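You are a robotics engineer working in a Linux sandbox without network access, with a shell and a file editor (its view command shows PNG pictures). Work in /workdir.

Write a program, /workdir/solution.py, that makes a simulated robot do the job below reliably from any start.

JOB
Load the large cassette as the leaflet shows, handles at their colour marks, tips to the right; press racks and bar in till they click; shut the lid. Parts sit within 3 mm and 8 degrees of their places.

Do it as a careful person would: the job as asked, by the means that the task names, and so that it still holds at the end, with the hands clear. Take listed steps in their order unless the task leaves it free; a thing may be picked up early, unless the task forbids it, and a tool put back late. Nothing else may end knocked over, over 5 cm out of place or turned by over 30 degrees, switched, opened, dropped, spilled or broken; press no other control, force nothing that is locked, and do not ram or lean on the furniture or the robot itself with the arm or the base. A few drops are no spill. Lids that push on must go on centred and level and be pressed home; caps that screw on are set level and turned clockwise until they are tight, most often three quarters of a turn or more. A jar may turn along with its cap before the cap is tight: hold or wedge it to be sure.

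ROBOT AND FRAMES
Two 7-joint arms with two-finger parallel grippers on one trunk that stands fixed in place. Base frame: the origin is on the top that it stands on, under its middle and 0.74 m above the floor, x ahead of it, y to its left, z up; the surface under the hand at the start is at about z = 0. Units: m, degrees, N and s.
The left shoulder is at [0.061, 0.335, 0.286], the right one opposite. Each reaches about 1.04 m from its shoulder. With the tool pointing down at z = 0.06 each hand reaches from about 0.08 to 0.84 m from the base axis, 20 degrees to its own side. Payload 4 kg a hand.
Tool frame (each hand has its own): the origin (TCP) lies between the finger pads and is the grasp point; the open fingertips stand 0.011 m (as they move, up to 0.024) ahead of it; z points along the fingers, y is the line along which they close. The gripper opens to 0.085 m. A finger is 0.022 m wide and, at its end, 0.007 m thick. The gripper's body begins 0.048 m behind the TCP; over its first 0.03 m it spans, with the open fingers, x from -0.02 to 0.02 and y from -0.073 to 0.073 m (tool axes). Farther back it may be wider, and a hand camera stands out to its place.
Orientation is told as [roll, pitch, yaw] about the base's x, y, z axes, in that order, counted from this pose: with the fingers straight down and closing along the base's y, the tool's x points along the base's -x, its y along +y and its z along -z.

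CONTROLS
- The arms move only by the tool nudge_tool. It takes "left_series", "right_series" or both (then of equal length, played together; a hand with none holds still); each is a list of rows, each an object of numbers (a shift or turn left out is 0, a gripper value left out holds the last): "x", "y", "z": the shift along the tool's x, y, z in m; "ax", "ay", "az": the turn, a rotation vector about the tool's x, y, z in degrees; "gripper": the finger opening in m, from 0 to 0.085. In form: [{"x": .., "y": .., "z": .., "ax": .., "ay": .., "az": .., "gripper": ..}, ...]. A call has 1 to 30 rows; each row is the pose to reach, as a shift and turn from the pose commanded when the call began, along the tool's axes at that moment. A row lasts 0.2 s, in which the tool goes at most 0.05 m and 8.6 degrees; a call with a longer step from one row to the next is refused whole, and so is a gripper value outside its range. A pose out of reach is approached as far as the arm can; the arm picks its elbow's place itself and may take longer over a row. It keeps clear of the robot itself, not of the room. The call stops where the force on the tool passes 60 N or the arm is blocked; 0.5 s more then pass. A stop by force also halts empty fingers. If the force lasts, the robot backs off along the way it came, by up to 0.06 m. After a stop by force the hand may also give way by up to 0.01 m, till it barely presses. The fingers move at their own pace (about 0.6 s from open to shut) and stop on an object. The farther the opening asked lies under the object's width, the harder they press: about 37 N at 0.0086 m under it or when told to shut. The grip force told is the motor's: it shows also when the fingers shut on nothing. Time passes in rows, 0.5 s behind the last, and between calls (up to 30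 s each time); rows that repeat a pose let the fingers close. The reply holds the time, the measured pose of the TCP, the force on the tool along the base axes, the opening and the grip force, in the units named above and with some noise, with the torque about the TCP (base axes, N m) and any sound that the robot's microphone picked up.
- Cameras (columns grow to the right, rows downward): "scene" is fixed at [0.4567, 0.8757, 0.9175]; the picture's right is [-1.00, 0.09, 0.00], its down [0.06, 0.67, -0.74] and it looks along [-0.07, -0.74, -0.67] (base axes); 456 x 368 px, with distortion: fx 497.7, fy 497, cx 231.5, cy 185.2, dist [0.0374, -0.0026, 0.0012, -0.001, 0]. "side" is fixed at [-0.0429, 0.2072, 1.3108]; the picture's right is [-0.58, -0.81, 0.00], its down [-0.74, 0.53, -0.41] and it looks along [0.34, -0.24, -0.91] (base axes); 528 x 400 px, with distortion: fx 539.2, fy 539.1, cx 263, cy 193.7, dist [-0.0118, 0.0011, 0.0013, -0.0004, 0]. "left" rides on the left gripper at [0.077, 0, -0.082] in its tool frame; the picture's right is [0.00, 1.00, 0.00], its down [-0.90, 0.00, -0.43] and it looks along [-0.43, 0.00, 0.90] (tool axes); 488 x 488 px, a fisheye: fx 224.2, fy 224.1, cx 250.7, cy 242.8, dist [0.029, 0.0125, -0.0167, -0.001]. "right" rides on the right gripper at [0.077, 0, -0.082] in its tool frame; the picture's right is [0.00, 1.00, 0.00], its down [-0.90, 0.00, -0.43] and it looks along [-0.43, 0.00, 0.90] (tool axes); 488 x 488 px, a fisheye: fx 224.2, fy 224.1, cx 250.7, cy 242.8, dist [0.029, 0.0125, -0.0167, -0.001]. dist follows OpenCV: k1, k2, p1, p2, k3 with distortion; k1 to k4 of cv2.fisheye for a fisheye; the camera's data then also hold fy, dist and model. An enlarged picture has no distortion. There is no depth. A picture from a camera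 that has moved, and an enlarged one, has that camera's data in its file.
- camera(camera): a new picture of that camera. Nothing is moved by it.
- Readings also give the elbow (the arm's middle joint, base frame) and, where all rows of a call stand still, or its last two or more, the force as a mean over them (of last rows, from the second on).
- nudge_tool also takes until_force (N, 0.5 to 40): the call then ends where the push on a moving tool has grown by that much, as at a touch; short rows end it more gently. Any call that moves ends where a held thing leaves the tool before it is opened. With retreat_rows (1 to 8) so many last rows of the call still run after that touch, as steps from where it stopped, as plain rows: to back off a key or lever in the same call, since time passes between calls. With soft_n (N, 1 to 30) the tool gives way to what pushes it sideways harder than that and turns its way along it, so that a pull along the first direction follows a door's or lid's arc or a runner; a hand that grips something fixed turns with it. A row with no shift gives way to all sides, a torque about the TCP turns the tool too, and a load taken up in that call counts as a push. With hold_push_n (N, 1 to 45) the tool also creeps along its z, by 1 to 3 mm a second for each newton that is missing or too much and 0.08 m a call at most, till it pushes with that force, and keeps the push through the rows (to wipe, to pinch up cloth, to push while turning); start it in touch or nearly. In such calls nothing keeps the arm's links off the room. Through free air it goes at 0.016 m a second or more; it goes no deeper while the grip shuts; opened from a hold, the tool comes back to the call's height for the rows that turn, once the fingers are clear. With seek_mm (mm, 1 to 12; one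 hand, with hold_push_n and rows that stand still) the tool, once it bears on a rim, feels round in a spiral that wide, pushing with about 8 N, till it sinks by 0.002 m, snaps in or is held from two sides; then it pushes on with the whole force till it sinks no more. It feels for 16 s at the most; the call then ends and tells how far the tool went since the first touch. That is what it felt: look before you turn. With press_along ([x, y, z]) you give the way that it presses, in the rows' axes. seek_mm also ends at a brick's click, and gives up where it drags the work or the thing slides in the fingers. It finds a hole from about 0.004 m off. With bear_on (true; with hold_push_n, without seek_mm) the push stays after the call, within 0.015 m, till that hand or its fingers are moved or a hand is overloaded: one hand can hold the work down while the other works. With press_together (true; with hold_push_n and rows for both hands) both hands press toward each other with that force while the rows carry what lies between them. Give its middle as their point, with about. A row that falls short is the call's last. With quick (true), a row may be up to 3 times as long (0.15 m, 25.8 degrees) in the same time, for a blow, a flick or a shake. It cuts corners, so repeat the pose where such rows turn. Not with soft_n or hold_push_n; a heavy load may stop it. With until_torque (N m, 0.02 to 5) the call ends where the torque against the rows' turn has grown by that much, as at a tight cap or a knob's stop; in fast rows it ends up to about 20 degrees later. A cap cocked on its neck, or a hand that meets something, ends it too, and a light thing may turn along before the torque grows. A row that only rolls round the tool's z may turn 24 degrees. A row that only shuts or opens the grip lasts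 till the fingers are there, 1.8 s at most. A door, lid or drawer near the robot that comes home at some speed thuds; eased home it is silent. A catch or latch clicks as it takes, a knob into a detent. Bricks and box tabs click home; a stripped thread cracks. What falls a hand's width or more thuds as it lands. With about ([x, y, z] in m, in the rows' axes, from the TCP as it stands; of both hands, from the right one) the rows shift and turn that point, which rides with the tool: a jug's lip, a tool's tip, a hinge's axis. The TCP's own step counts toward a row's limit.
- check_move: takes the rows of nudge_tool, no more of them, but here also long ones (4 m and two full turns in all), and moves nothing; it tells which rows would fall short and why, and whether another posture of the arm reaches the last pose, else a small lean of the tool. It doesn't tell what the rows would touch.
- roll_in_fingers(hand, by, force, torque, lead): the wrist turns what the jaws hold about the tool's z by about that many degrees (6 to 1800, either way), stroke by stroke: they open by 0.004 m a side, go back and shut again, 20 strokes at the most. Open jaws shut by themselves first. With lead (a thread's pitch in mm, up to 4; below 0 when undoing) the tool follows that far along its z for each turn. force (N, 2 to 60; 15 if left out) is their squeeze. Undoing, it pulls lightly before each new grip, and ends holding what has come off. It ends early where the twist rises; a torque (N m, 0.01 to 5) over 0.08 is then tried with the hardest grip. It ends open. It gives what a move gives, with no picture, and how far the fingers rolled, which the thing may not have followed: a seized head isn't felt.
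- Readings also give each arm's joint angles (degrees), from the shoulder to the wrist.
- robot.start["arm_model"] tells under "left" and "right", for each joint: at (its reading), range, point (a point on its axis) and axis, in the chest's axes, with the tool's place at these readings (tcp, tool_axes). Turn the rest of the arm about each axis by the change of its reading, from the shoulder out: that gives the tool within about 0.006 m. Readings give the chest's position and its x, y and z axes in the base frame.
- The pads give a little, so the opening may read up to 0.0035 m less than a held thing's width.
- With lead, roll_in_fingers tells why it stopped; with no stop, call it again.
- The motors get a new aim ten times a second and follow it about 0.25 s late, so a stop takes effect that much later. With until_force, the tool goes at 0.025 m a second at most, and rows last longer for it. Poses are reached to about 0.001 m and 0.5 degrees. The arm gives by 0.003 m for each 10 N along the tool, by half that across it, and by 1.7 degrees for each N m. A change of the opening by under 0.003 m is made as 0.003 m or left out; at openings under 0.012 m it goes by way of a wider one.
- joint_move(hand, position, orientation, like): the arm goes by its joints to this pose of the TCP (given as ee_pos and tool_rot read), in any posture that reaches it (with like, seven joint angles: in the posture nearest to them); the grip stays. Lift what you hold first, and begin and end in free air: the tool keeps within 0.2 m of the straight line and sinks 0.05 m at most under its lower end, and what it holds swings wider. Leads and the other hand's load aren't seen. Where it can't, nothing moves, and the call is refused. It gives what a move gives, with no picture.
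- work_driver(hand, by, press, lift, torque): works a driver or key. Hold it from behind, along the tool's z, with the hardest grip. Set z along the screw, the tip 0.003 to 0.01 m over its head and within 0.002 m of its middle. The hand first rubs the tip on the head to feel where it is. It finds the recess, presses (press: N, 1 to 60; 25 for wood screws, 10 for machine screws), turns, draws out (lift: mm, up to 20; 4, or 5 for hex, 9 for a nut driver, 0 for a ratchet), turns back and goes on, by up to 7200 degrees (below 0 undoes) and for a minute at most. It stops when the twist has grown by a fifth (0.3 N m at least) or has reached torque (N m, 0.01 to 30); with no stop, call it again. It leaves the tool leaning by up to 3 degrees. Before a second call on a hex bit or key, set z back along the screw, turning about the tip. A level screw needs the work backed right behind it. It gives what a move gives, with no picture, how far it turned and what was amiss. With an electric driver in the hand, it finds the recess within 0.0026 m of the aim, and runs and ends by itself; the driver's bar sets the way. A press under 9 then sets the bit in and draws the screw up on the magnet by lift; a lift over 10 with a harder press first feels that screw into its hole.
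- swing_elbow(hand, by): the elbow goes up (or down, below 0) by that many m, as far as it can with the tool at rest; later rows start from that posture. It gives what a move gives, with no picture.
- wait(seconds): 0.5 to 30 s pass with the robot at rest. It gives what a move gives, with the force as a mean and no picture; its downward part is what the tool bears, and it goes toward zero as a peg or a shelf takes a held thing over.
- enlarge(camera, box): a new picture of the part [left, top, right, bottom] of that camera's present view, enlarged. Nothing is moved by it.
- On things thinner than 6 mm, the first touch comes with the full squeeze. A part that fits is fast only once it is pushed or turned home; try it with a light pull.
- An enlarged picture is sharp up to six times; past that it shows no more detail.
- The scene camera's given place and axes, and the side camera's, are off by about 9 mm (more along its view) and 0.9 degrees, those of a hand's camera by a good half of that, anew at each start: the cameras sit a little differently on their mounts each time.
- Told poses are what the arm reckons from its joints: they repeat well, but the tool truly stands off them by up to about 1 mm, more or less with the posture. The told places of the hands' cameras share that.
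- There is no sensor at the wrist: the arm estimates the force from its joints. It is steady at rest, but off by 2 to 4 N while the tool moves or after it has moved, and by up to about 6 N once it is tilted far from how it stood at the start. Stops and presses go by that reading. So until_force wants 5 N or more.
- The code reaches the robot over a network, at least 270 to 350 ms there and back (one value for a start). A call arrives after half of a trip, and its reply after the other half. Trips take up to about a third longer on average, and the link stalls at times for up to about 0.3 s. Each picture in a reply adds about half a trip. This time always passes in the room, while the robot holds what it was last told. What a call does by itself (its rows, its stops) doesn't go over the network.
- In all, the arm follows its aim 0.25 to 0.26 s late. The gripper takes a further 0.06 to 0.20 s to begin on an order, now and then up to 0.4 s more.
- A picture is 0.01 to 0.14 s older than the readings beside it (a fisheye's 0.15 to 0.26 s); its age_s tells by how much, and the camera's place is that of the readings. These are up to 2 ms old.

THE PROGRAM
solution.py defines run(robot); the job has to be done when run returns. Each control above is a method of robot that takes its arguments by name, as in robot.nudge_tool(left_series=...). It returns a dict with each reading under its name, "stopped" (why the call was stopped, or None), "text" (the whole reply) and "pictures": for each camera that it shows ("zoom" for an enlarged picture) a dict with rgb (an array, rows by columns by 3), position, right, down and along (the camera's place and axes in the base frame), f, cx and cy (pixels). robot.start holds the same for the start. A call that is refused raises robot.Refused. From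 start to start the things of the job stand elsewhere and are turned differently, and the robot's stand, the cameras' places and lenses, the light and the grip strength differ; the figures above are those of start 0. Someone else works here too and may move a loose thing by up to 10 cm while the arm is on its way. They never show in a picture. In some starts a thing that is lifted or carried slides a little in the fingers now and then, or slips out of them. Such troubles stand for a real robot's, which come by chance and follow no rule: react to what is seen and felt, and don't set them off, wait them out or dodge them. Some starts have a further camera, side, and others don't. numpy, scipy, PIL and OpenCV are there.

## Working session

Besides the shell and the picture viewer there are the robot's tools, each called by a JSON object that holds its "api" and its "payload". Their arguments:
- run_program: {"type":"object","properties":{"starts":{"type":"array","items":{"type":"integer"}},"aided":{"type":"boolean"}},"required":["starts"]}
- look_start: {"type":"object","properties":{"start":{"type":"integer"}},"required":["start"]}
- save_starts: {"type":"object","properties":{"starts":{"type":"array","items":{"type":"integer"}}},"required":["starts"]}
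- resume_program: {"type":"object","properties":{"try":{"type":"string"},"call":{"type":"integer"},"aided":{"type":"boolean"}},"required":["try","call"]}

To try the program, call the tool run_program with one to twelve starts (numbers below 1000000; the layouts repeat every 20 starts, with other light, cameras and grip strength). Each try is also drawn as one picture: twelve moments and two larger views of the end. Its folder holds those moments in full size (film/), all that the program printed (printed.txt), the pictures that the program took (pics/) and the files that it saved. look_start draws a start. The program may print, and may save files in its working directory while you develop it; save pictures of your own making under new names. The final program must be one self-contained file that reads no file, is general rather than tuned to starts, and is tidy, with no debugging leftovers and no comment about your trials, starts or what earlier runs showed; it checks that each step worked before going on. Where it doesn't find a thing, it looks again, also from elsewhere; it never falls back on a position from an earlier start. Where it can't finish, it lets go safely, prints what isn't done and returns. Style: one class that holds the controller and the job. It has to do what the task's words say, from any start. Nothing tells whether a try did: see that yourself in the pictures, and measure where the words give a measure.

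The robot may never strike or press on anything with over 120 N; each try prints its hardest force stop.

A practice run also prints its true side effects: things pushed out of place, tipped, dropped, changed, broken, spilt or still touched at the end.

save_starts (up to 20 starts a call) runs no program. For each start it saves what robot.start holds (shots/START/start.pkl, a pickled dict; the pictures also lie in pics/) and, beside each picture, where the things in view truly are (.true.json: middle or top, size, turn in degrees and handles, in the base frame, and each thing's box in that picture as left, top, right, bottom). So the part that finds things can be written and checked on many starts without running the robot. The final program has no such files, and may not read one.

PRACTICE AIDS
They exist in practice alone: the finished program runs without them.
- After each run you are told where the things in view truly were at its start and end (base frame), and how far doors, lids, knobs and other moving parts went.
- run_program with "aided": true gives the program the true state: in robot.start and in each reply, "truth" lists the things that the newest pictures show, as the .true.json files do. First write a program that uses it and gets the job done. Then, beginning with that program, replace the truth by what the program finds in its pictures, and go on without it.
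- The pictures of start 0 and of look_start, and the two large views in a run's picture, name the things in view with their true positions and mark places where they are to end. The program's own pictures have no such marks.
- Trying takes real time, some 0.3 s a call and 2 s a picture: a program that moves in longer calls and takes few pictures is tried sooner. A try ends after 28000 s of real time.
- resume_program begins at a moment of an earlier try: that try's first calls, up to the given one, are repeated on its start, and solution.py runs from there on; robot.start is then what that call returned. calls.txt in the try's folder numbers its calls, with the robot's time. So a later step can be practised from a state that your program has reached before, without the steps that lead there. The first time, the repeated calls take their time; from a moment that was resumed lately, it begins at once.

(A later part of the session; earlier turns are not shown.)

```bash
cd /workdir; cat src/e_plan.py src/f_do.py
```

```text
    # ------------------------------------------------------------------ choosing how to handle a part

    def seats(self, part):
        """The poses, in the cassette's frame, in which a part is in its place."""
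        if part.shape is HANDLE:
            return frame([(HANDLE_X, ROWS[self.marks.index(part.colour)], HANDLE_Z)])
        sides = [0]
        if part.shape is RACK:
            sides = [side for side in (-RACK_X, RACK_X) if not any(
                rack.done and rack is not part and rack.seat[0, 3] * side > 0
                for rack in self.racks)]
        return np.array([frame((side, 0, part.seat_height), yaw * Z)
                         for side in sides for yaw in (-90, 90)])

    def is_due(self, part):
        """Whether all that belongs under a part is in its place."""
        return all(other.done for other in self.parts if other.seat_height < part.seat_height)

    def side_grasps(self, part):
        """Tool poses in a part's frame that take it across from above, their costs and its width."""
        roll = self.attitude(part, part.pose)
        width, height = 2 * abs(about(X, roll)[1:3, 1:3]) @ part.shape.half[1:]
        if part.shape is HANDLE:
            middle, places, leans = 0.01, np.r_[-0.054, -0.015:0.021:0.005], np.arange(-28, 29, 7)
        else:
            middle, places, leans = 0, np.linspace(-0.05, 0.05, 5), [0]
        place, lean, pitch, flip = grid(places, leans, np.arange(-40, 41, 10), (0, 180)).T
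        depth = 0.0075 if roll else min(height - 0.0005 * (part.shape is BAR), 0.0105)
        tips = (max(height / 2 - depth, 0.0015 - part.pose[2, 3])
                + FINGER_HALF_WIDTH * np.sin(np.radians(abs(pitch))))
        grasps = (about(X, lean - roll) @ frame(np.outer(middle + place, X) + np.outer(tips, Z))
                  @ about(Y, pitch) @ about(Z, flip) @ DOWN @ frame(-self.fingertip(width) * Z))
        # The camera should see a good length of the part, from the fingers to its end.
        eyes, side = grasps @ self.mount, np.sign(grasps[:, 0, 0])
        near, far = (unit(np.outer(x, X) - eyes[:, :3, 3])
                     for x in (middle + place + 0.015 * side, part.shape.half[0] * side))
        unseen = ((18 - np.degrees(length(far - near))).clip(0) / 4) ** 2
        unseen += 3 * ((far * eyes[:, :3, 2]).sum(1) < 0.66)
        off_centre = abs(place) / (0.025 if part.shape is HANDLE else 0.015)
        costs = (pitch / 20) ** 2 + (lean / 25) ** 2 + off_centre + unseen
        return grasps, costs + self.repeats(part, grasps), width

    @staticmethod
    def repeats(part, grasps):
        """What grasps cost for being like those that have been tried on a part already."""
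        return 2 * sum(length(grasps[:, :3, 0] - tried[:3, 0]) < 0.3
                       for tried in part.tried_grasps) ** 2

    def tooth_grasps(self, roll):
        """Tool poses in the frame of a rack that lies on its side, that take it by a tooth.

        With them come their costs, and the rolls from which the rack is to tip onto its base.
        """
        place, lean = grid((0, -0.025, 0.025), (10, 5, 0)).T
        corner = frame(np.outer(place, X) + 0.0037 * Z)
        return (corner @ about(X, -roll) @ about(Z, roll) @ DOWN @ about(Y, -lean)
                @ frame((FINGER_HALF_WIDTH, 0, -self.fingertip(TOOTH))),
                abs(place) / 0.01 + (10 - lean) / 10, np.copysign(23 - lean / 2, roll))

    def pick_stages(self, part, poses, opening):
        balls, solids = self.hand_balls(opening), self.solids(without=part)
        return [(poses, balls, solids), (poses @ frame(-APPROACH * Z), balls, solids)]

    def put_stages(self, part, poses, opening):
        balls, solids = self.hand_balls(opening), self.solids(without=part)
        return [(poses, balls, solids), (frame(APPROACH * Z) @ poses, balls, solids)]

    def plan(self, part):
        """The easiest way on with a part: to its seat, or else to a free spot on the table.

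        A plan has the grasp, the finger openings, and either the seat or the roll at which to
        set the part down and the grasp that is to follow.
        """
        roll = self.attitude(part, part.pose)
        grasps, costs, width = self.side_grasps(part)
        leeway = 0.003 if self.in_tray(part) else 0.0055
        grip = dict(width=width, opening=width + 2 * leeway, squeeze=0.0, seat=None)
        picks = self.burden(self.pick_stages(part, part.pose @ grasps, grip["opening"]))
        index = (costs + picks).argmin()
        plans = [SimpleNamespace(**grip, cost=(costs + picks)[index] + DETOUR * (1 + part.detours),
                                 grasp=grasps[index], roll=roll, then=None)]
        if roll == 0 and self.is_due(part):
            seats = self.seats(part)
            if part.shape is HANDLE:
                seats = seats @ about(X, np.arange(-14, 15, 7))
            which, how = grid(range(len(seats)), range(len(grasps))).astype(int).T
            puts = self.put_stages(part, self.cassette @ seats[which] @ grasps[how], width + 0.005)
            costs = costs[how] + 10 * abs(seats[which, 2, 1])
            index, cost = self.easiest(costs + picks[how], puts)
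            plans.append(SimpleNamespace(**grip | dict(seat=seats[which[index]]), cost=cost,
                                         grasp=grasps[how[index]], roll=0, then=None))
            # On the bare table the fingers cannot lean to the side.
            index, cost = self.easiest(costs + 1000 * abs(grasps[how, 2, 1]), puts)
            plans[0].then, plans[0].cost = grasps[how[index]], plans[0].cost + cost
        elif part.shape is RACK and abs(roll) == 90:
            grasps, costs, rolls = self.tooth_grasps(roll)
            index, cost = self.easiest(costs + self.repeats(part, grasps),
                                       self.pick_stages(part, part.pose @ grasps, 0.018))
            plans[0].then = about(X, roll) @ grasps[0]
            plans.append(SimpleNamespace(width=TOOTH, opening=0.018, squeeze=0.008, cost=cost,
                                         grasp=grasps[index], seat=None, roll=rolls[index],
                                         then=None))
        elif roll:
            plans[0].roll = roll - np.copysign(50, roll)
        return min(plans, key=lambda plan: plan.cost)

    def free_spot(self, part):
        """A pose on the table where the held part can be set down and taken up again."""
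        plan = part.plan
        spots = grid(np.arange(0.16, 0.7, 0.035), np.arange(-0.7, 0.35, 0.035), [0],
                     np.arange(0, 360, 15))
        levels = frame(spots[:, :3], spots[:, 3:] * Z)
        ends = 0.103 if part.shape is HANDLE else part.shape.half[0]
        spine = moved(levels, np.outer(np.linspace(-ends, ends, 7), X) + 0.008 * Z)
        space = np.minimum(self.room_distance(spine),
                           self.distance(spine, self.solids(without=part)[1:])).min(1)
        levels, space = levels[space > 0.025], space[space > 0.025]
        if not len(levels):
            raise RuntimeError("no free spot on the table")
        rolled = about(X, plan.roll)
        poses = levels @ frame(abs(rolled[2, :3]) @ part.shape.half * Z) @ rolled
        then = DOWN @ frame(-0.02 * Z) if plan.then is None else plan.then
        stages = (self.pick_stages(part, poses @ self.grasp, plan.opening)
                  + self.pick_stages(part, frame(0.01 * Z) @ levels @ then, 0.025))
        costs = 2 * length(poses[:, :3, 3] - self.tool[:3, 3]) + 60 * (0.06 - space).clip(0)
        return poses[self.easiest(costs, stages)[0]]

    # ------------------------------------------------------------------ handling a part

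    def holds(self):
        return self.reading["right_grip_width"] > self.opening + 0.003

    def close_on(self, part, goal, width, squeeze=0.0):
        """Go in to a pose, feeling for the last of the way, and shut the fingers on a part."""
        self.glide(goal @ frame(-0.03 * Z), step=0.015)
        self.feel(goal, 9)
        if length(offset(goal, self.tool)[:3]) > 0.004:
            raise RuntimeError(f"the fingers met something by the {part.name}")
        self.set_fingers(squeeze)
        if abs(self.reading["right_grip_width"] + 0.0004 - width) > 0.0024:
            if part.shape is BAR and self.holds():
                # It lies on its other side, which can be felt better than seen.
                part.pose = part.pose @ about(X, 90 - 2 * self.attitude(part, part.pose))
            raise RuntimeError(f"the fingers missed the {part.name}")

    def pick(self, part):
        """Take a part as planned, after a last look at it, and lift it."""
        plan = part.plan
        self.travel(part.pose @ plan.grasp @ frame(-APPROACH * Z))
        self.set_fingers(plan.opening)
        view = self.look(self.points_round(part, 0.02))
        pose, overlap, _ = self.fit(part, part.pose, [view], self.level_slack(part.pose), 0.008)
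        change = offset(part.pose, pose)
        if overlap < 0.55 or length(change[:3]) > 0.008 or length(change[3:]) > 6:
            raise RuntimeError(f"the {part.name} is no longer where it was")
        part.pose, goal = pose, pose @ plan.grasp
        self.close_on(part, goal, plan.width, plan.squeeze)
        self.held, self.grasp, part.seat, part.presses = part, plan.grasp, None, 0
        lifted = frame(0.012 * Z) @ goal
        self.glide(lifted, lifted @ frame(-0.04 * Z), step=0.01)
        self.check_grasp()

    def check_grasp(self):
        """Look how the held part sits in the fingers now; returns the view.

        Its tilt and its depth in the fingers stay as they were, unless it has clearly slipped.
        """
        part = self.held
        view = self.look(moved(self.tool, grid((-0.04, 0.11), (-0.08, 0.08), (0, 0.06))))
        if not self.holds():
            raise RuntimeError(f"the {part.name} has slipped out")
        if part.colour == "black":
            return view  # It does not stand out from the hand and its shadow.
        axes = abs(self.grasp[:3, :3])
        slack = np.r_[axes @ (0.005, 0.001, 0.002), axes @ (0.7, 4, 0.7)]
        slide = 0.07 * (1 - axes[0, 1])
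        pose, overlap, _ = self.fit(part, part.pose, [view], slack, slide)
        change = offset(part.pose, pose)
        if abs(change[2]) < 0.003 and abs(change[4]) < 3:
            slack[[2, 4]] *= 0.01
            pose, overlap, _ = self.fit(part, part.pose, [view], slack, slide)
        if overlap > 0.65:
            part.pose, self.grasp = pose, inverse(pose) @ view.told @ inverse(self.mount)
        return view

    def let_go(self, opening):
        """Open the fingers a little and draw them back along themselves."""
        self.set_fingers(opening)
        self.held = None
        self.glide(self.tool @ frame(-0.02 * Z), step=0.005)
        self.glide(self.tool @ frame(-0.03 * Z))

    def set_aside(self):
        """Set the held part down on a free spot of the table, rolled as planned."""
        part, plan = self.held, self.held.plan
        spot = self.free_spot(part)
        self.travel(frame(APPROACH * Z) @ spot @ self.grasp)
        self.check_grasp()
        self.glide(frame(0.015 * Z) @ spot @ self.grasp, step=0.015)
        self.feel(spot @ self.grasp, 7)
        self.let_go(plan.opening)
        part.detours += plan.then is not None
        lying = about(X, 90 * round(plan.roll / 90))
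        part.pose = frame((*spot[:2, 3], abs(lying[2, :3]) @ part.shape.half),
                          bearing(spot[:3, 0]) * Z) @ lying

    def insert(self):
        """Bring the held part to its seat, measuring both on the way, and press it home."""
        part, plan = self.held, self.held.plan

        def above_seat(height, across=0.0, along=0.0, tilt=0.0):
            return (self.cassette @ frame((0, across, height)) @ plan.seat
                    @ frame(along * X, tilt * Y) @ self.grasp)

        aside = 0.0
        if part.shape is HANDLE:
            # Its mark, which has the same colour, must not show right behind the handle.
            jaws = (plan.seat @ self.grasp)[:3, 1]
            parallax = (APPROACH + HANDLE_Z - FLOOR) * jaws[2] / jaws[1]
            aside = np.copysign(max(0.022 - abs(parallax), 0), parallax - 0.001)
        self.travel(above_seat(APPROACH, aside))
        self.clicked = False
        if not self.track_cassette([self.check_grasp()], (self.cassette @ plan.seat)[:3, 0]):
            self.find_cassette()
            raise RuntimeError("the cassette was no longer where it had been")
        balls = self.hand_balls(plan.width)
        gaps = self.distance(moved(above_seat(0), balls[:, :3]), self.solids(without=part))
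        if (gaps - balls[:, 3]).min() < -0.004:
            raise RuntimeError(f"the {part.name} has slid too far in the fingers")
        self.glide(above_seat(0.04), above_seat(0.02), step=0.01)
        if part.shape is not HANDLE:
            # It only just fits between two stops: one end goes in first and finds its stop.
            stops = 0.0106 if part.shape is BAR else 0.005
            self.glide(above_seat(0.02, 0, -0.0035, 4.5), above_seat(stops + 0.0015, 0, -0.0035, 4.5),
                       above_seat(stops + 0.0015, 0, 0.003, 4.5),
                       above_seat(stops - 0.0025, 0, 0.0027), step=0.002)
            self.grasp = frame(0.0027 * X) @ self.grasp
        idle_force, self.tray_in_doubt = self.force[2], True
        self.feel(above_seat(-0.0005), 8)
        if self.tool[2, 3] - above_seat(0)[2, 3] > 0.005:
            raise RuntimeError(f"the {part.name} does not go in")
        if part.shape is not HANDLE:
            self.press(idle_force)
            part.done = self.clicked
        part.pose, part.seat = self.cassette @ plan.seat, plan.seat
        self.let_go(plan.width + 0.005)

    def press_on(self, spots, solids):
        """Press with the shut fingertips on the handiest of some spots; True if it clicked.

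        A spot is a level frame. The hand leans only about its y axis, so as not to tip a rack.
        """
        spot, lean, yaw = grid(range(len(spots)), np.arange(-40, 41, 10), (0, 90, 180, 270)).T
        turns = about(Y, lean) @ about(Z, yaw) @ DOWN
        edges = np.sign(turns[:, 2, :2].round(3)) * (FINGER_HALF_WIDTH - 0.001, 0.006)
        poses = (spots[spot.astype(int)] @ turns
                 @ frame(np.c_[edges, np.full(len(edges), -self.fingertip(0))]))
        above = frame(0.003 * Z) @ poses
        best, _ = self.easiest((lean / 15) ** 2, [(above, self.hand_balls(0), solids)])
        self.set_fingers(0)
        self.travel(frame(0.03 * Z) @ poses[best])
        idle_force, self.clicked = self.force[2], False
        self.feel(frame(-0.004 * Z) @ poses[best], 6)
        self.press(idle_force)
        self.glide(frame(0.04 * Z) @ self.tool)
        return self.clicked

    def slide_along(self, part, distance):
        """Shift an instrument along the notches in which it lies."""
        grasps, costs, width = self.side_grasps(part)
        opening, shift = width + 0.006, frame(distance * part.pose[:3, 0])
        stages = [stage for pose in (part.pose, shift @ part.pose)
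                  for stage in self.pick_stages(part, pose @ grasps, opening)]
        grasp = grasps[self.easiest(costs, stages)[0]]
        part.tried_grasps.append(grasp)
        self.travel(part.pose @ grasp @ frame(-APPROACH * Z))
        self.set_fingers(opening)
        self.tray_in_doubt = True
        self.close_on(part, part.pose @ grasp, width)
        start, lift = self.tool, frame(0.0015 * Z)
        self.glide(lift @ start, shift @ lift @ start, shift @ start, step=0.003)
        part.pose = shift @ part.pose
        self.let_go(width + 0.005)

    def seat_error(self, part):
        """How far a part, as last measured, lies along a seat from its middle; else infinity."""
        for seat in self.seats(part):
            error = offset(self.cassette @ seat, part.pose)
            if (abs(error[0]) < 0.02 and length(error[1:3]) < 0.003 and length(error[4:]) < 4
                    and self.attitude(part, part.pose) == 0):
                part.seat = seat
                return error[0]
        return np.inf

    def review(self):
        """Look into the cassette and note which of the instruments in it are in their places."""
        views = self.find_cassette()
        for part in self.instruments:
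            if part.seat is not None and not self.bar.done:
                limit = 0.0022 if part.done else 0.0016
                part.done = self.measure(part, views) and abs(self.seat_error(part)) < limit
        self.tray_in_doubt = False

    def advance(self, part):
        """Take a part, however it lies, one step nearer to its place."""
        self.find(part)
        error = self.seat_error(part) if self.is_due(part) else np.inf
        if part.shape is HANDLE and abs(error) < 0.0012:
            part.done = True
        elif part.shape is HANDLE and np.isfinite(error):
            self.slide_along(part, -error)
        elif abs(error) < 0.002 and part.presses < 2:
            part.presses += 1
            self.tray_in_doubt = True
            part.done = self.press_on(part.pose @ frame([part.shape.half * Z]), self.solids(part))
        else:
            part.plan = self.plan(part)
            part.tried_grasps.append(part.plan.grasp)
            self.pick(part)
            if part.plan.seat is None:
                self.set_aside()
            else:
                self.insert()

    def back_off(self):
        """After a setback: note whether a part is still held, and draw the hand back."""
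        self.tray_in_doubt = True
        if self.held and not self.holds():
            last = self.held.pose
            self.held.pose = frame((*last[:2, 3], 0.01), bearing(last[:3, 0]) * Z)
            self.held = None
        if not self.held and self.holds():
            self.set_fingers(min(self.reading["right_grip_width"] + 0.006, WIDE_OPEN))
        if self.tool[2, 3] < 0.12:
            away = 0.01 * (self.tool[2, :3] if self.held else -Z)
            self.nudge([np.r_[count * away, 0, 0, 0] for count in range(1, 6)])
```

```bash
cd /workdir; cat src/g_job.py src/d_find.py; cat dev/t_final.py; cat dev/mk.sh; cat dev/t_job.py
```

```text
    # ------------------------------------------------------------------ the lid

    def find_lid(self):
        """Measure how far the lid is open by its tab; returns the tab's pose."""
        tab = self.new_part("tab", "teal", TAB, 0)
        angles = np.arange(0, LID_OPEN + 9, 2)
        poses = self.lid_pose(angles) @ frame(-0.1905 * Y)
        views = []
        for distance in (0.2, 0.3, 0.3):
            points = moved(self.lid_pose(self.lid_angle), grid((-0.04, 0.04), (-0.19, -0.21), [0]))
            self.go_see(points, distance, views)
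            views.append(self.look(None if views else points))
            view = views[-1]
            layer = self.layer(tab, poses[0], view)
            best = np.argmax([self.overlap(tab, pose, *layer)[0] for pose in poses])
            pose, overlap, _ = self.fit(tab, poses[best], [view], (0.004, 0.001, 0.004, 1, 1, 1))
            if overlap > 0.6:
                hinged = moved(inverse(self.lid_pose(0)), [pose[:3, 3]])[0]
                self.lid_angle = np.degrees(np.arctan2(hinged[2], -hinged[1]))
                return pose
        raise RuntimeError("the lid's tab is not to be seen")

    def swing_lid(self):
        """Pinch the tab by its sides and lead the lid down along its arc."""
        shares = np.linspace(0, 1, 26)
        lids = self.lid_pose(self.lid_angle + shares * (5 - self.lid_angle))
        first, last, flip = grid(np.arange(-40, 61, 10), np.arange(-50, 41, 10), (-90, 90)).T
        leans = first + np.outer(shares, last - first)
        turns = (self.cassette * (1, 1, 1, 0) + np.diag([0, 0, 0, 1])) @ about(X, leans)
        pinch = frame(-0.004 * Y + 0.0175 * Z) @ about(Z, flip) @ DOWN
        paths = frame(moved(lids, [-0.196 * Y])) @ turns @ pinch
        balls, solids = self.hand_balls(0.05), self.solids(lid=False)
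        stages = [(paths[0] @ frame(-0.04 * Z), balls, solids)]
        stages += [(poses, balls, solids + [box(lid, (0, -0.092, 0), (0.102, 0.09, 0.001))])
                   for poses, lid in zip(paths[::5], lids[::5])]
        twists = self.twist(paths)
        costs = (first / 30) ** 2 + (last / 30) ** 2 + 50 * (abs(np.diff(twists, axis=0)).max(0) > 90)
        path = paths[:, self.easiest(costs, stages)[0]]
        self.set_fingers(0.064)
        self.travel(path[0] @ frame(-0.04 * Z))
        if self.feel(path[0], 8):
            raise RuntimeError("the fingers met something")
        self.set_fingers(0.035)
        if not self.holds():
            raise RuntimeError("the fingers missed the tab")
        self.follow(path[1:])
        self.lid_angle, self.clicked = 3, False
        self.set_fingers(0.064)
        self.glide(self.tool @ frame(-0.05 * Z))
        self.latched = self.clicked

    def shut_lid(self):
        """Take the lid one step nearer to being shut; True once it is seen to be."""
        if self.lid_angle > 60:
            self.find_cassette()
        tab = self.find_lid()
        if self.lid_angle > 12:
            self.swing_lid()
        elif not self.latched:
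            spots = frame(moved(tab, [(0, 0.02, 0.002)]), np.outer(np.arange(0, 180, 15), Z))
            self.latched = self.press_on(spots, self.solids(lid=False))
        else:
            return True
        return False

    # ------------------------------------------------------------------ the job

    def get_ready(self):
        self.park_left_arm()
        self.go_home()
        self.survey()
        self.calibrate()
        return True

    def load(self, count):
        """Take the next step in loading the cassette; True once so many parts are in place."""
        self.unwind()
        if self.held:
            self.set_aside()
        elif self.tray_in_doubt:
            self.review()
        else:
            # The end rows come first, since there the hand must lean over the next row.
            by_colour = {part.colour: part for part in self.instruments}
            order = [by_colour[self.marks[row]] for row in (0, 5, 4, 3, 2, 1)]
            waiting = [part for part in self.racks + order + [self.bar] if not part.done]
            astray = [part for part in waiting if self.in_tray(part)]
            self.advance(max(astray, key=lambda part: part.pose[2, 3], default=waiting[0]))
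        return sum(part.done for part in self.parts) >= count

    def attempt(self, step, *arguments):
        """Take a step and return its result; if it goes wrong, back off."""
        try:
            return step(*arguments)
        except Exception as setback:
            print(f"Setback: {setback}")
            self.back_off()
            return False

    def persist(self, step, *arguments):
        """Repeat a step until it has reached its goal; False if it never does."""
        return any(self.attempt(step, *arguments) for _ in range(ATTEMPTS))

    def drop_off(self):
        """Lower the held part onto whatever is beneath it, and let go of it."""
        for _ in range(6):
            if self.feel(frame(-0.08 * Z) @ self.tool, 7):
                break
        self.let_go(self.held.plan.opening)

    def withdraw(self):
        """Leave the hand empty and clear of the work."""
        for step in (self.set_aside, self.drop_off):
            if self.held:
                self.attempt(step)
        self.attempt(self.rise)

    def do_job(self):
        """Load the cassette and shut it, or else tell what is left undone."""
        done = (self.persist(self.get_ready)
                and all(self.persist(self.load, count + 1) for count in range(len(self.parts)))
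                and self.persist(self.shut_lid))
        self.withdraw()
        if done:
            print("The cassette is loaded and shut.")
        else:
            undone = [f"the {part.name} is not in place" for part in self.parts if not part.done]
            print("Not done:", "; ".join(undone + ["the lid is not latched"]) + ".")

    # ------------------------------------------------------------------ looking round

    def survey(self):
        """Look over all the table from above; note the cassette, the parts and the free room."""
        self.survey_views = []
        for x, y in SURVEY_SPOTS:
            self.go_see(grid((x - 0.27, x, x + 0.27), (y - 0.12, y + 0.12), [0]), 0.48)
            self.survey_views.append(self.look())
        if not self.spot_cassette(self.survey_views):
            raise RuntimeError("the cassette is not to be seen")
        for part in reversed(self.parts):
            for pose in self.spot(part, self.survey_views)[:1] if part.pose is None else ():
                # Its height is uncertain from afar, and it is safer to take it too high.
                pose[2, 3] = max(pose[2, 3], HANDLE_Z if part.shape is HANDLE else RACK.half[2])
                part.pose = pose
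        self.place_rest()
        self.map_room()

    def place_rest(self):
        """Take the instrument rest to lie under the six handles, if they lie side by side."""
        poses = np.array([part.pose for part in self.instruments
                          if part.pose is not None and part.seat is None])
        if len(poses) == 6:
            along = np.linalg.svd(poses[:, :2, 0])[2][0]
            middle = poses[:, :3, 3].mean(0)
            if length(poses[:, :3, 3] - middle).max() < 0.11:
                self.rest = frame(middle * (1, 1, 0), bearing(along) * Z)

    def map_room(self):
        """Space is empty where a ray has passed on its way to the table or to a low, known thing."""
        cells = ROOM_CORNER + CELL * np.indices(ROOM_CELLS).reshape(3, -1).T
        empty = (cells[:, 2] > CEILING) | (self.distance(cells, [self.lid_solid()]) < 0.04)
        for view in self.survey_views:
            known = self.cover(view, self.loose_solids(), 0.02)
            bare = cv2.blur(((view.table | known) & ~view.blind).astype(np.float32), (9, 9)) > 0.5
            empty |= lookup(~grown(~bare | view.blind, 6), self.project(view, cells))
        empty = np.maximum.accumulate(empty.reshape(ROOM_CELLS), axis=2)
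        self.room = CELL * (ndimage.distance_transform_edt(empty)
                            - (ndimage.distance_transform_edt(~empty) - 1).clip(0))

    def tray_points(self):
        return moved(self.cassette, grid((-0.1, 0, 0.1), (-0.088, 0, 0.088), [FLOOR]))

    def pads(self):
        """Each finger's pad as a frame, with a picture in which all behind it is averaged away."""
        view = copy.copy(self.survey_views[0])
        view.rgb = np.mean([other.rgb for other in self.survey_views], axis=0)
        tool, width = view.told @ inverse(self.mount), self.reading["right_grip_width"]
        return [(view, tool @ frame((0, y, self.fingertip(width)), 90 * X))
                for y in (-width / 2, width / 2)]

    def calibrate(self):
        """Learn how the camera sits on the hand, from views of the cassette and of the fingers."""
        facing = bearing(self.cassette[:3, 3] - SHOULDER) + 180
        twists = np.array([-100, 0, 100]) * np.copysign(1, -self.twist(self.tool))
        views = []
        for twist, aside in zip(twists, (-0.04, 0.04, 0)):
            above = moved(self.cassette, [(aside, -0.01, 0.28)])[0]
            self.travel(frame(above, (facing + twist) * Z) @ DOWN @ frame(-0.03 * X))
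            views.append(self.look(self.tray_points()))
        self.go_see(self.tray_points(), 0.22)
        views.append(self.look(self.tray_points()))
        self.fit_cassette(views, calibrate=True)
        if self.fit_cassette(views, calibrate=True, pads=self.pads()) < 0.7:
            self.mount_error = np.eye(4)
            raise RuntimeError("the views of the cassette do not agree")

    def track_cassette(self, views, distrust=0 * X):
        """Follow the cassette, and what lies in it, in views; False if it isn't about there.

        Half of a small shift along the direction distrust is put down to the views' slant.
        """
        before = self.cassette
        if self.fit_cassette(views) < 0.55:
            self.cassette = before
            return False
        shift = (self.cassette - before)[:3, 3] @ distrust
        if abs(shift) < 0.005:
            self.cassette = frame(-0.5 * shift * distrust) @ self.cassette
        self.carry_contents(before)
        return True

    def carry_contents(self, before):
        for part in self.parts:
            if part.seat is not None and part.pose is not None:
                part.pose = self.cassette @ inverse(before) @ part.pose

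    def find_cassette(self):
        """Get two close views of the cassette, searching for it if it has been moved."""
        for attempt in range(4):
            views = []
            for _ in range(2):
                self.go_see(self.tray_points(), 0.22 + 0.03 * attempt, views)
                views.append(self.look(self.tray_points()))
            if self.track_cassette(views):
                return views
            before = self.cassette
            self.go_see(self.tray_points(), 0.4)
            if not self.spot_cassette([self.look()]):
                self.survey()
            self.carry_contents(before)
        raise RuntimeError("the cassette is not to be made out")

    @staticmethod
    def points_round(part, margin):
        reach = part.shape.half[0] + margin + (0.02 if part.shape is HANDLE else 0)
        level = frame(part.pose[:3, 3], bearing(part.pose[:3, 0]) * Z)
        return moved(level, grid(np.linspace(-reach, reach, 5), (-margin, margin), [0]))

    def inspect(self, part):
        """Look closely at where a part is thought to be; False if it is not about there."""
        views = []
        for search in (True, False):
            self.go_see(self.points_round(part, 0.012), 0.22, views)
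            if self.in_tray(part):
                views.append(self.look(self.points_round(part, 0.02)))
                self.track_cassette(views)
            else:
                views.append(self.look(self.points_round(part, 0.07)))
            if not self.measure(part, views, search):
                return False
        if part.shape is HANDLE and part.seat is None:
            self.find_tip(part, views)
            for other in self.instruments:
                if other is not part and other.pose is not None and not self.in_tray(other):
                    self.measure(other, views, least_share=0.75)
            self.place_rest()
        return True

    def in_tray(self, part):
        """Whether a part lies in the cassette or on it."""
        return (part.pose is not None
                and (abs(inverse(self.cassette) @ part.pose)[:2, 3] < (0.102, 0.09)).all())

    def find(self, part):
        """Measure a part's pose: where it was, else round about there, else anywhere."""
        searches = [self.survey_views, None]
        if part.pose is not None:
            if self.inspect(part):
                return
            self.go_see(self.points_round(part, 0.1), 0.36)
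            searches[0] = [self.look()]
        for views in searches:
            if views is None:
                self.survey()
            for part.pose in self.spot(part, views or self.survey_views):
                if self.inspect(part):
                    return
        part.pose = part.seat = None
        raise RuntimeError(f"the {part.name} is not to be seen")


def run(robot):
    CassetteLoader(robot).do_job()
#!/bin/bash
# usage: mk.sh [tail]  -> builds dev/core.py and solution.py (with recorder)
cd /workdir
cat src/[a-y]_*.py > dev/core.py
cat dev/core.py dev/rec.py dev/${1:-t_job}.py > solution.py
python -m py_compile solution.py && wc -l dev/core.py


def _fmt(v):
    if isinstance(v, np.ndarray) and v.shape == (4, 4):
        return 'P(%.4f %.4f %.4f y%.1f p%.1f r%.1f)' % (*v[:3, 3], bearing(v[:3, 0]), np.degrees(np.arcsin(v[2, 0].clip(-1, 1))), roll_of(v))
    if isinstance(v, SimpleNamespace):
        if hasattr(v, 'name'): return v.name + ' ' + _fmt(v.pose)
        if hasattr(v, 'squeeze'): return 'plan c=%.1f seat=%s roll=%s g=%s' % (v.cost, _fmt(v.seat), v.roll, _fmt(v.grasp))
        return '.'
    if isinstance(v, (tuple, list)): return '[' + ' '.join(_fmt(x) for x in v[:4]) + ']'
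    if isinstance(v, (float, np.floating)): return '%.4f' % v
    if isinstance(v, np.ndarray): return '~'
    return str(v)
def _wrap(name):
    f = getattr(CassetteLoader, name)
    def g(self, *a, **k):
        if name in ('advance', 'review', 'pick', 'insert', 'set_aside', 'shut_lid', 'survey', 'swing_lid', 'press_on', 'slide_along', 'find_cassette', 'find'): _tr('>>', name, _fmt(a[:1]))
        try: r = f(self, *a, **k)
        except RuntimeError as e:
            _tr('  !!', name, e); raise
        if name in ('measure', 'plan', 'fit_cassette', 'check_grasp', 'seat_error', 'free_spot', 'find_lid', 'spot'):
            ex = _fmt(self.cassette) if name == 'fit_cassette' else 'in tool ' + _fmt(DOWN @ inverse(self.grasp)) if name == 'check_grasp' else self.lid_angle if name == 'find_lid' else ''
            if name == 'seat_error': ex = [np.round(offset(self.cassette @ t, a[0].pose) * (1e3, 1e3, 1e3, 1, 1, 1), 1).tolist() for t in self.seats(a[0]) if length(offset(self.cassette @ t, a[0].pose)[:3]) < 0.02 and abs(offset(self.cassette @ t, a[0].pose)[5]) < 60]
            _tr('  ', name, _fmt(a[0]) if a and hasattr(a[0], 'name') else '', '->', _fmt(r), ex, 'ov=%.2f/%.2f' % self._ov if name in ('measure', 'check_grasp', 'find_lid') else '')
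        if name == 'fit': self._ov = r[1:]
        return r
    setattr(CassetteLoader, name, g)
for _n in ('advance', 'review', 'pick', 'insert', 'set_aside', 'shut_lid', 'survey', 'swing_lid', 'press_on', 'slide_along', 'find_cassette', 'find', 'measure', 'plan', 'fit_cassette', 'check_grasp', 'seat_error', 'free_spot', 'find_lid', 'fit', 'spot'): _wrap(_n)


_back=CassetteLoader.back_off
def _back_off(self):
    t=_tb.format_exc()
    if 'RuntimeError' not in t: _tr(t); print(t[-400:])
    _back(self)
CassetteLoader.back_off=_back_off


def run(robot):
    s = CassetteLoader(_Rec(robot))
    s.do_job()
    print('t=%.0f picks=%s' % (s.reading['time_s'], ''.join(str(min(len(p.tried_grasps), 9)) for p in s.parts)))
```

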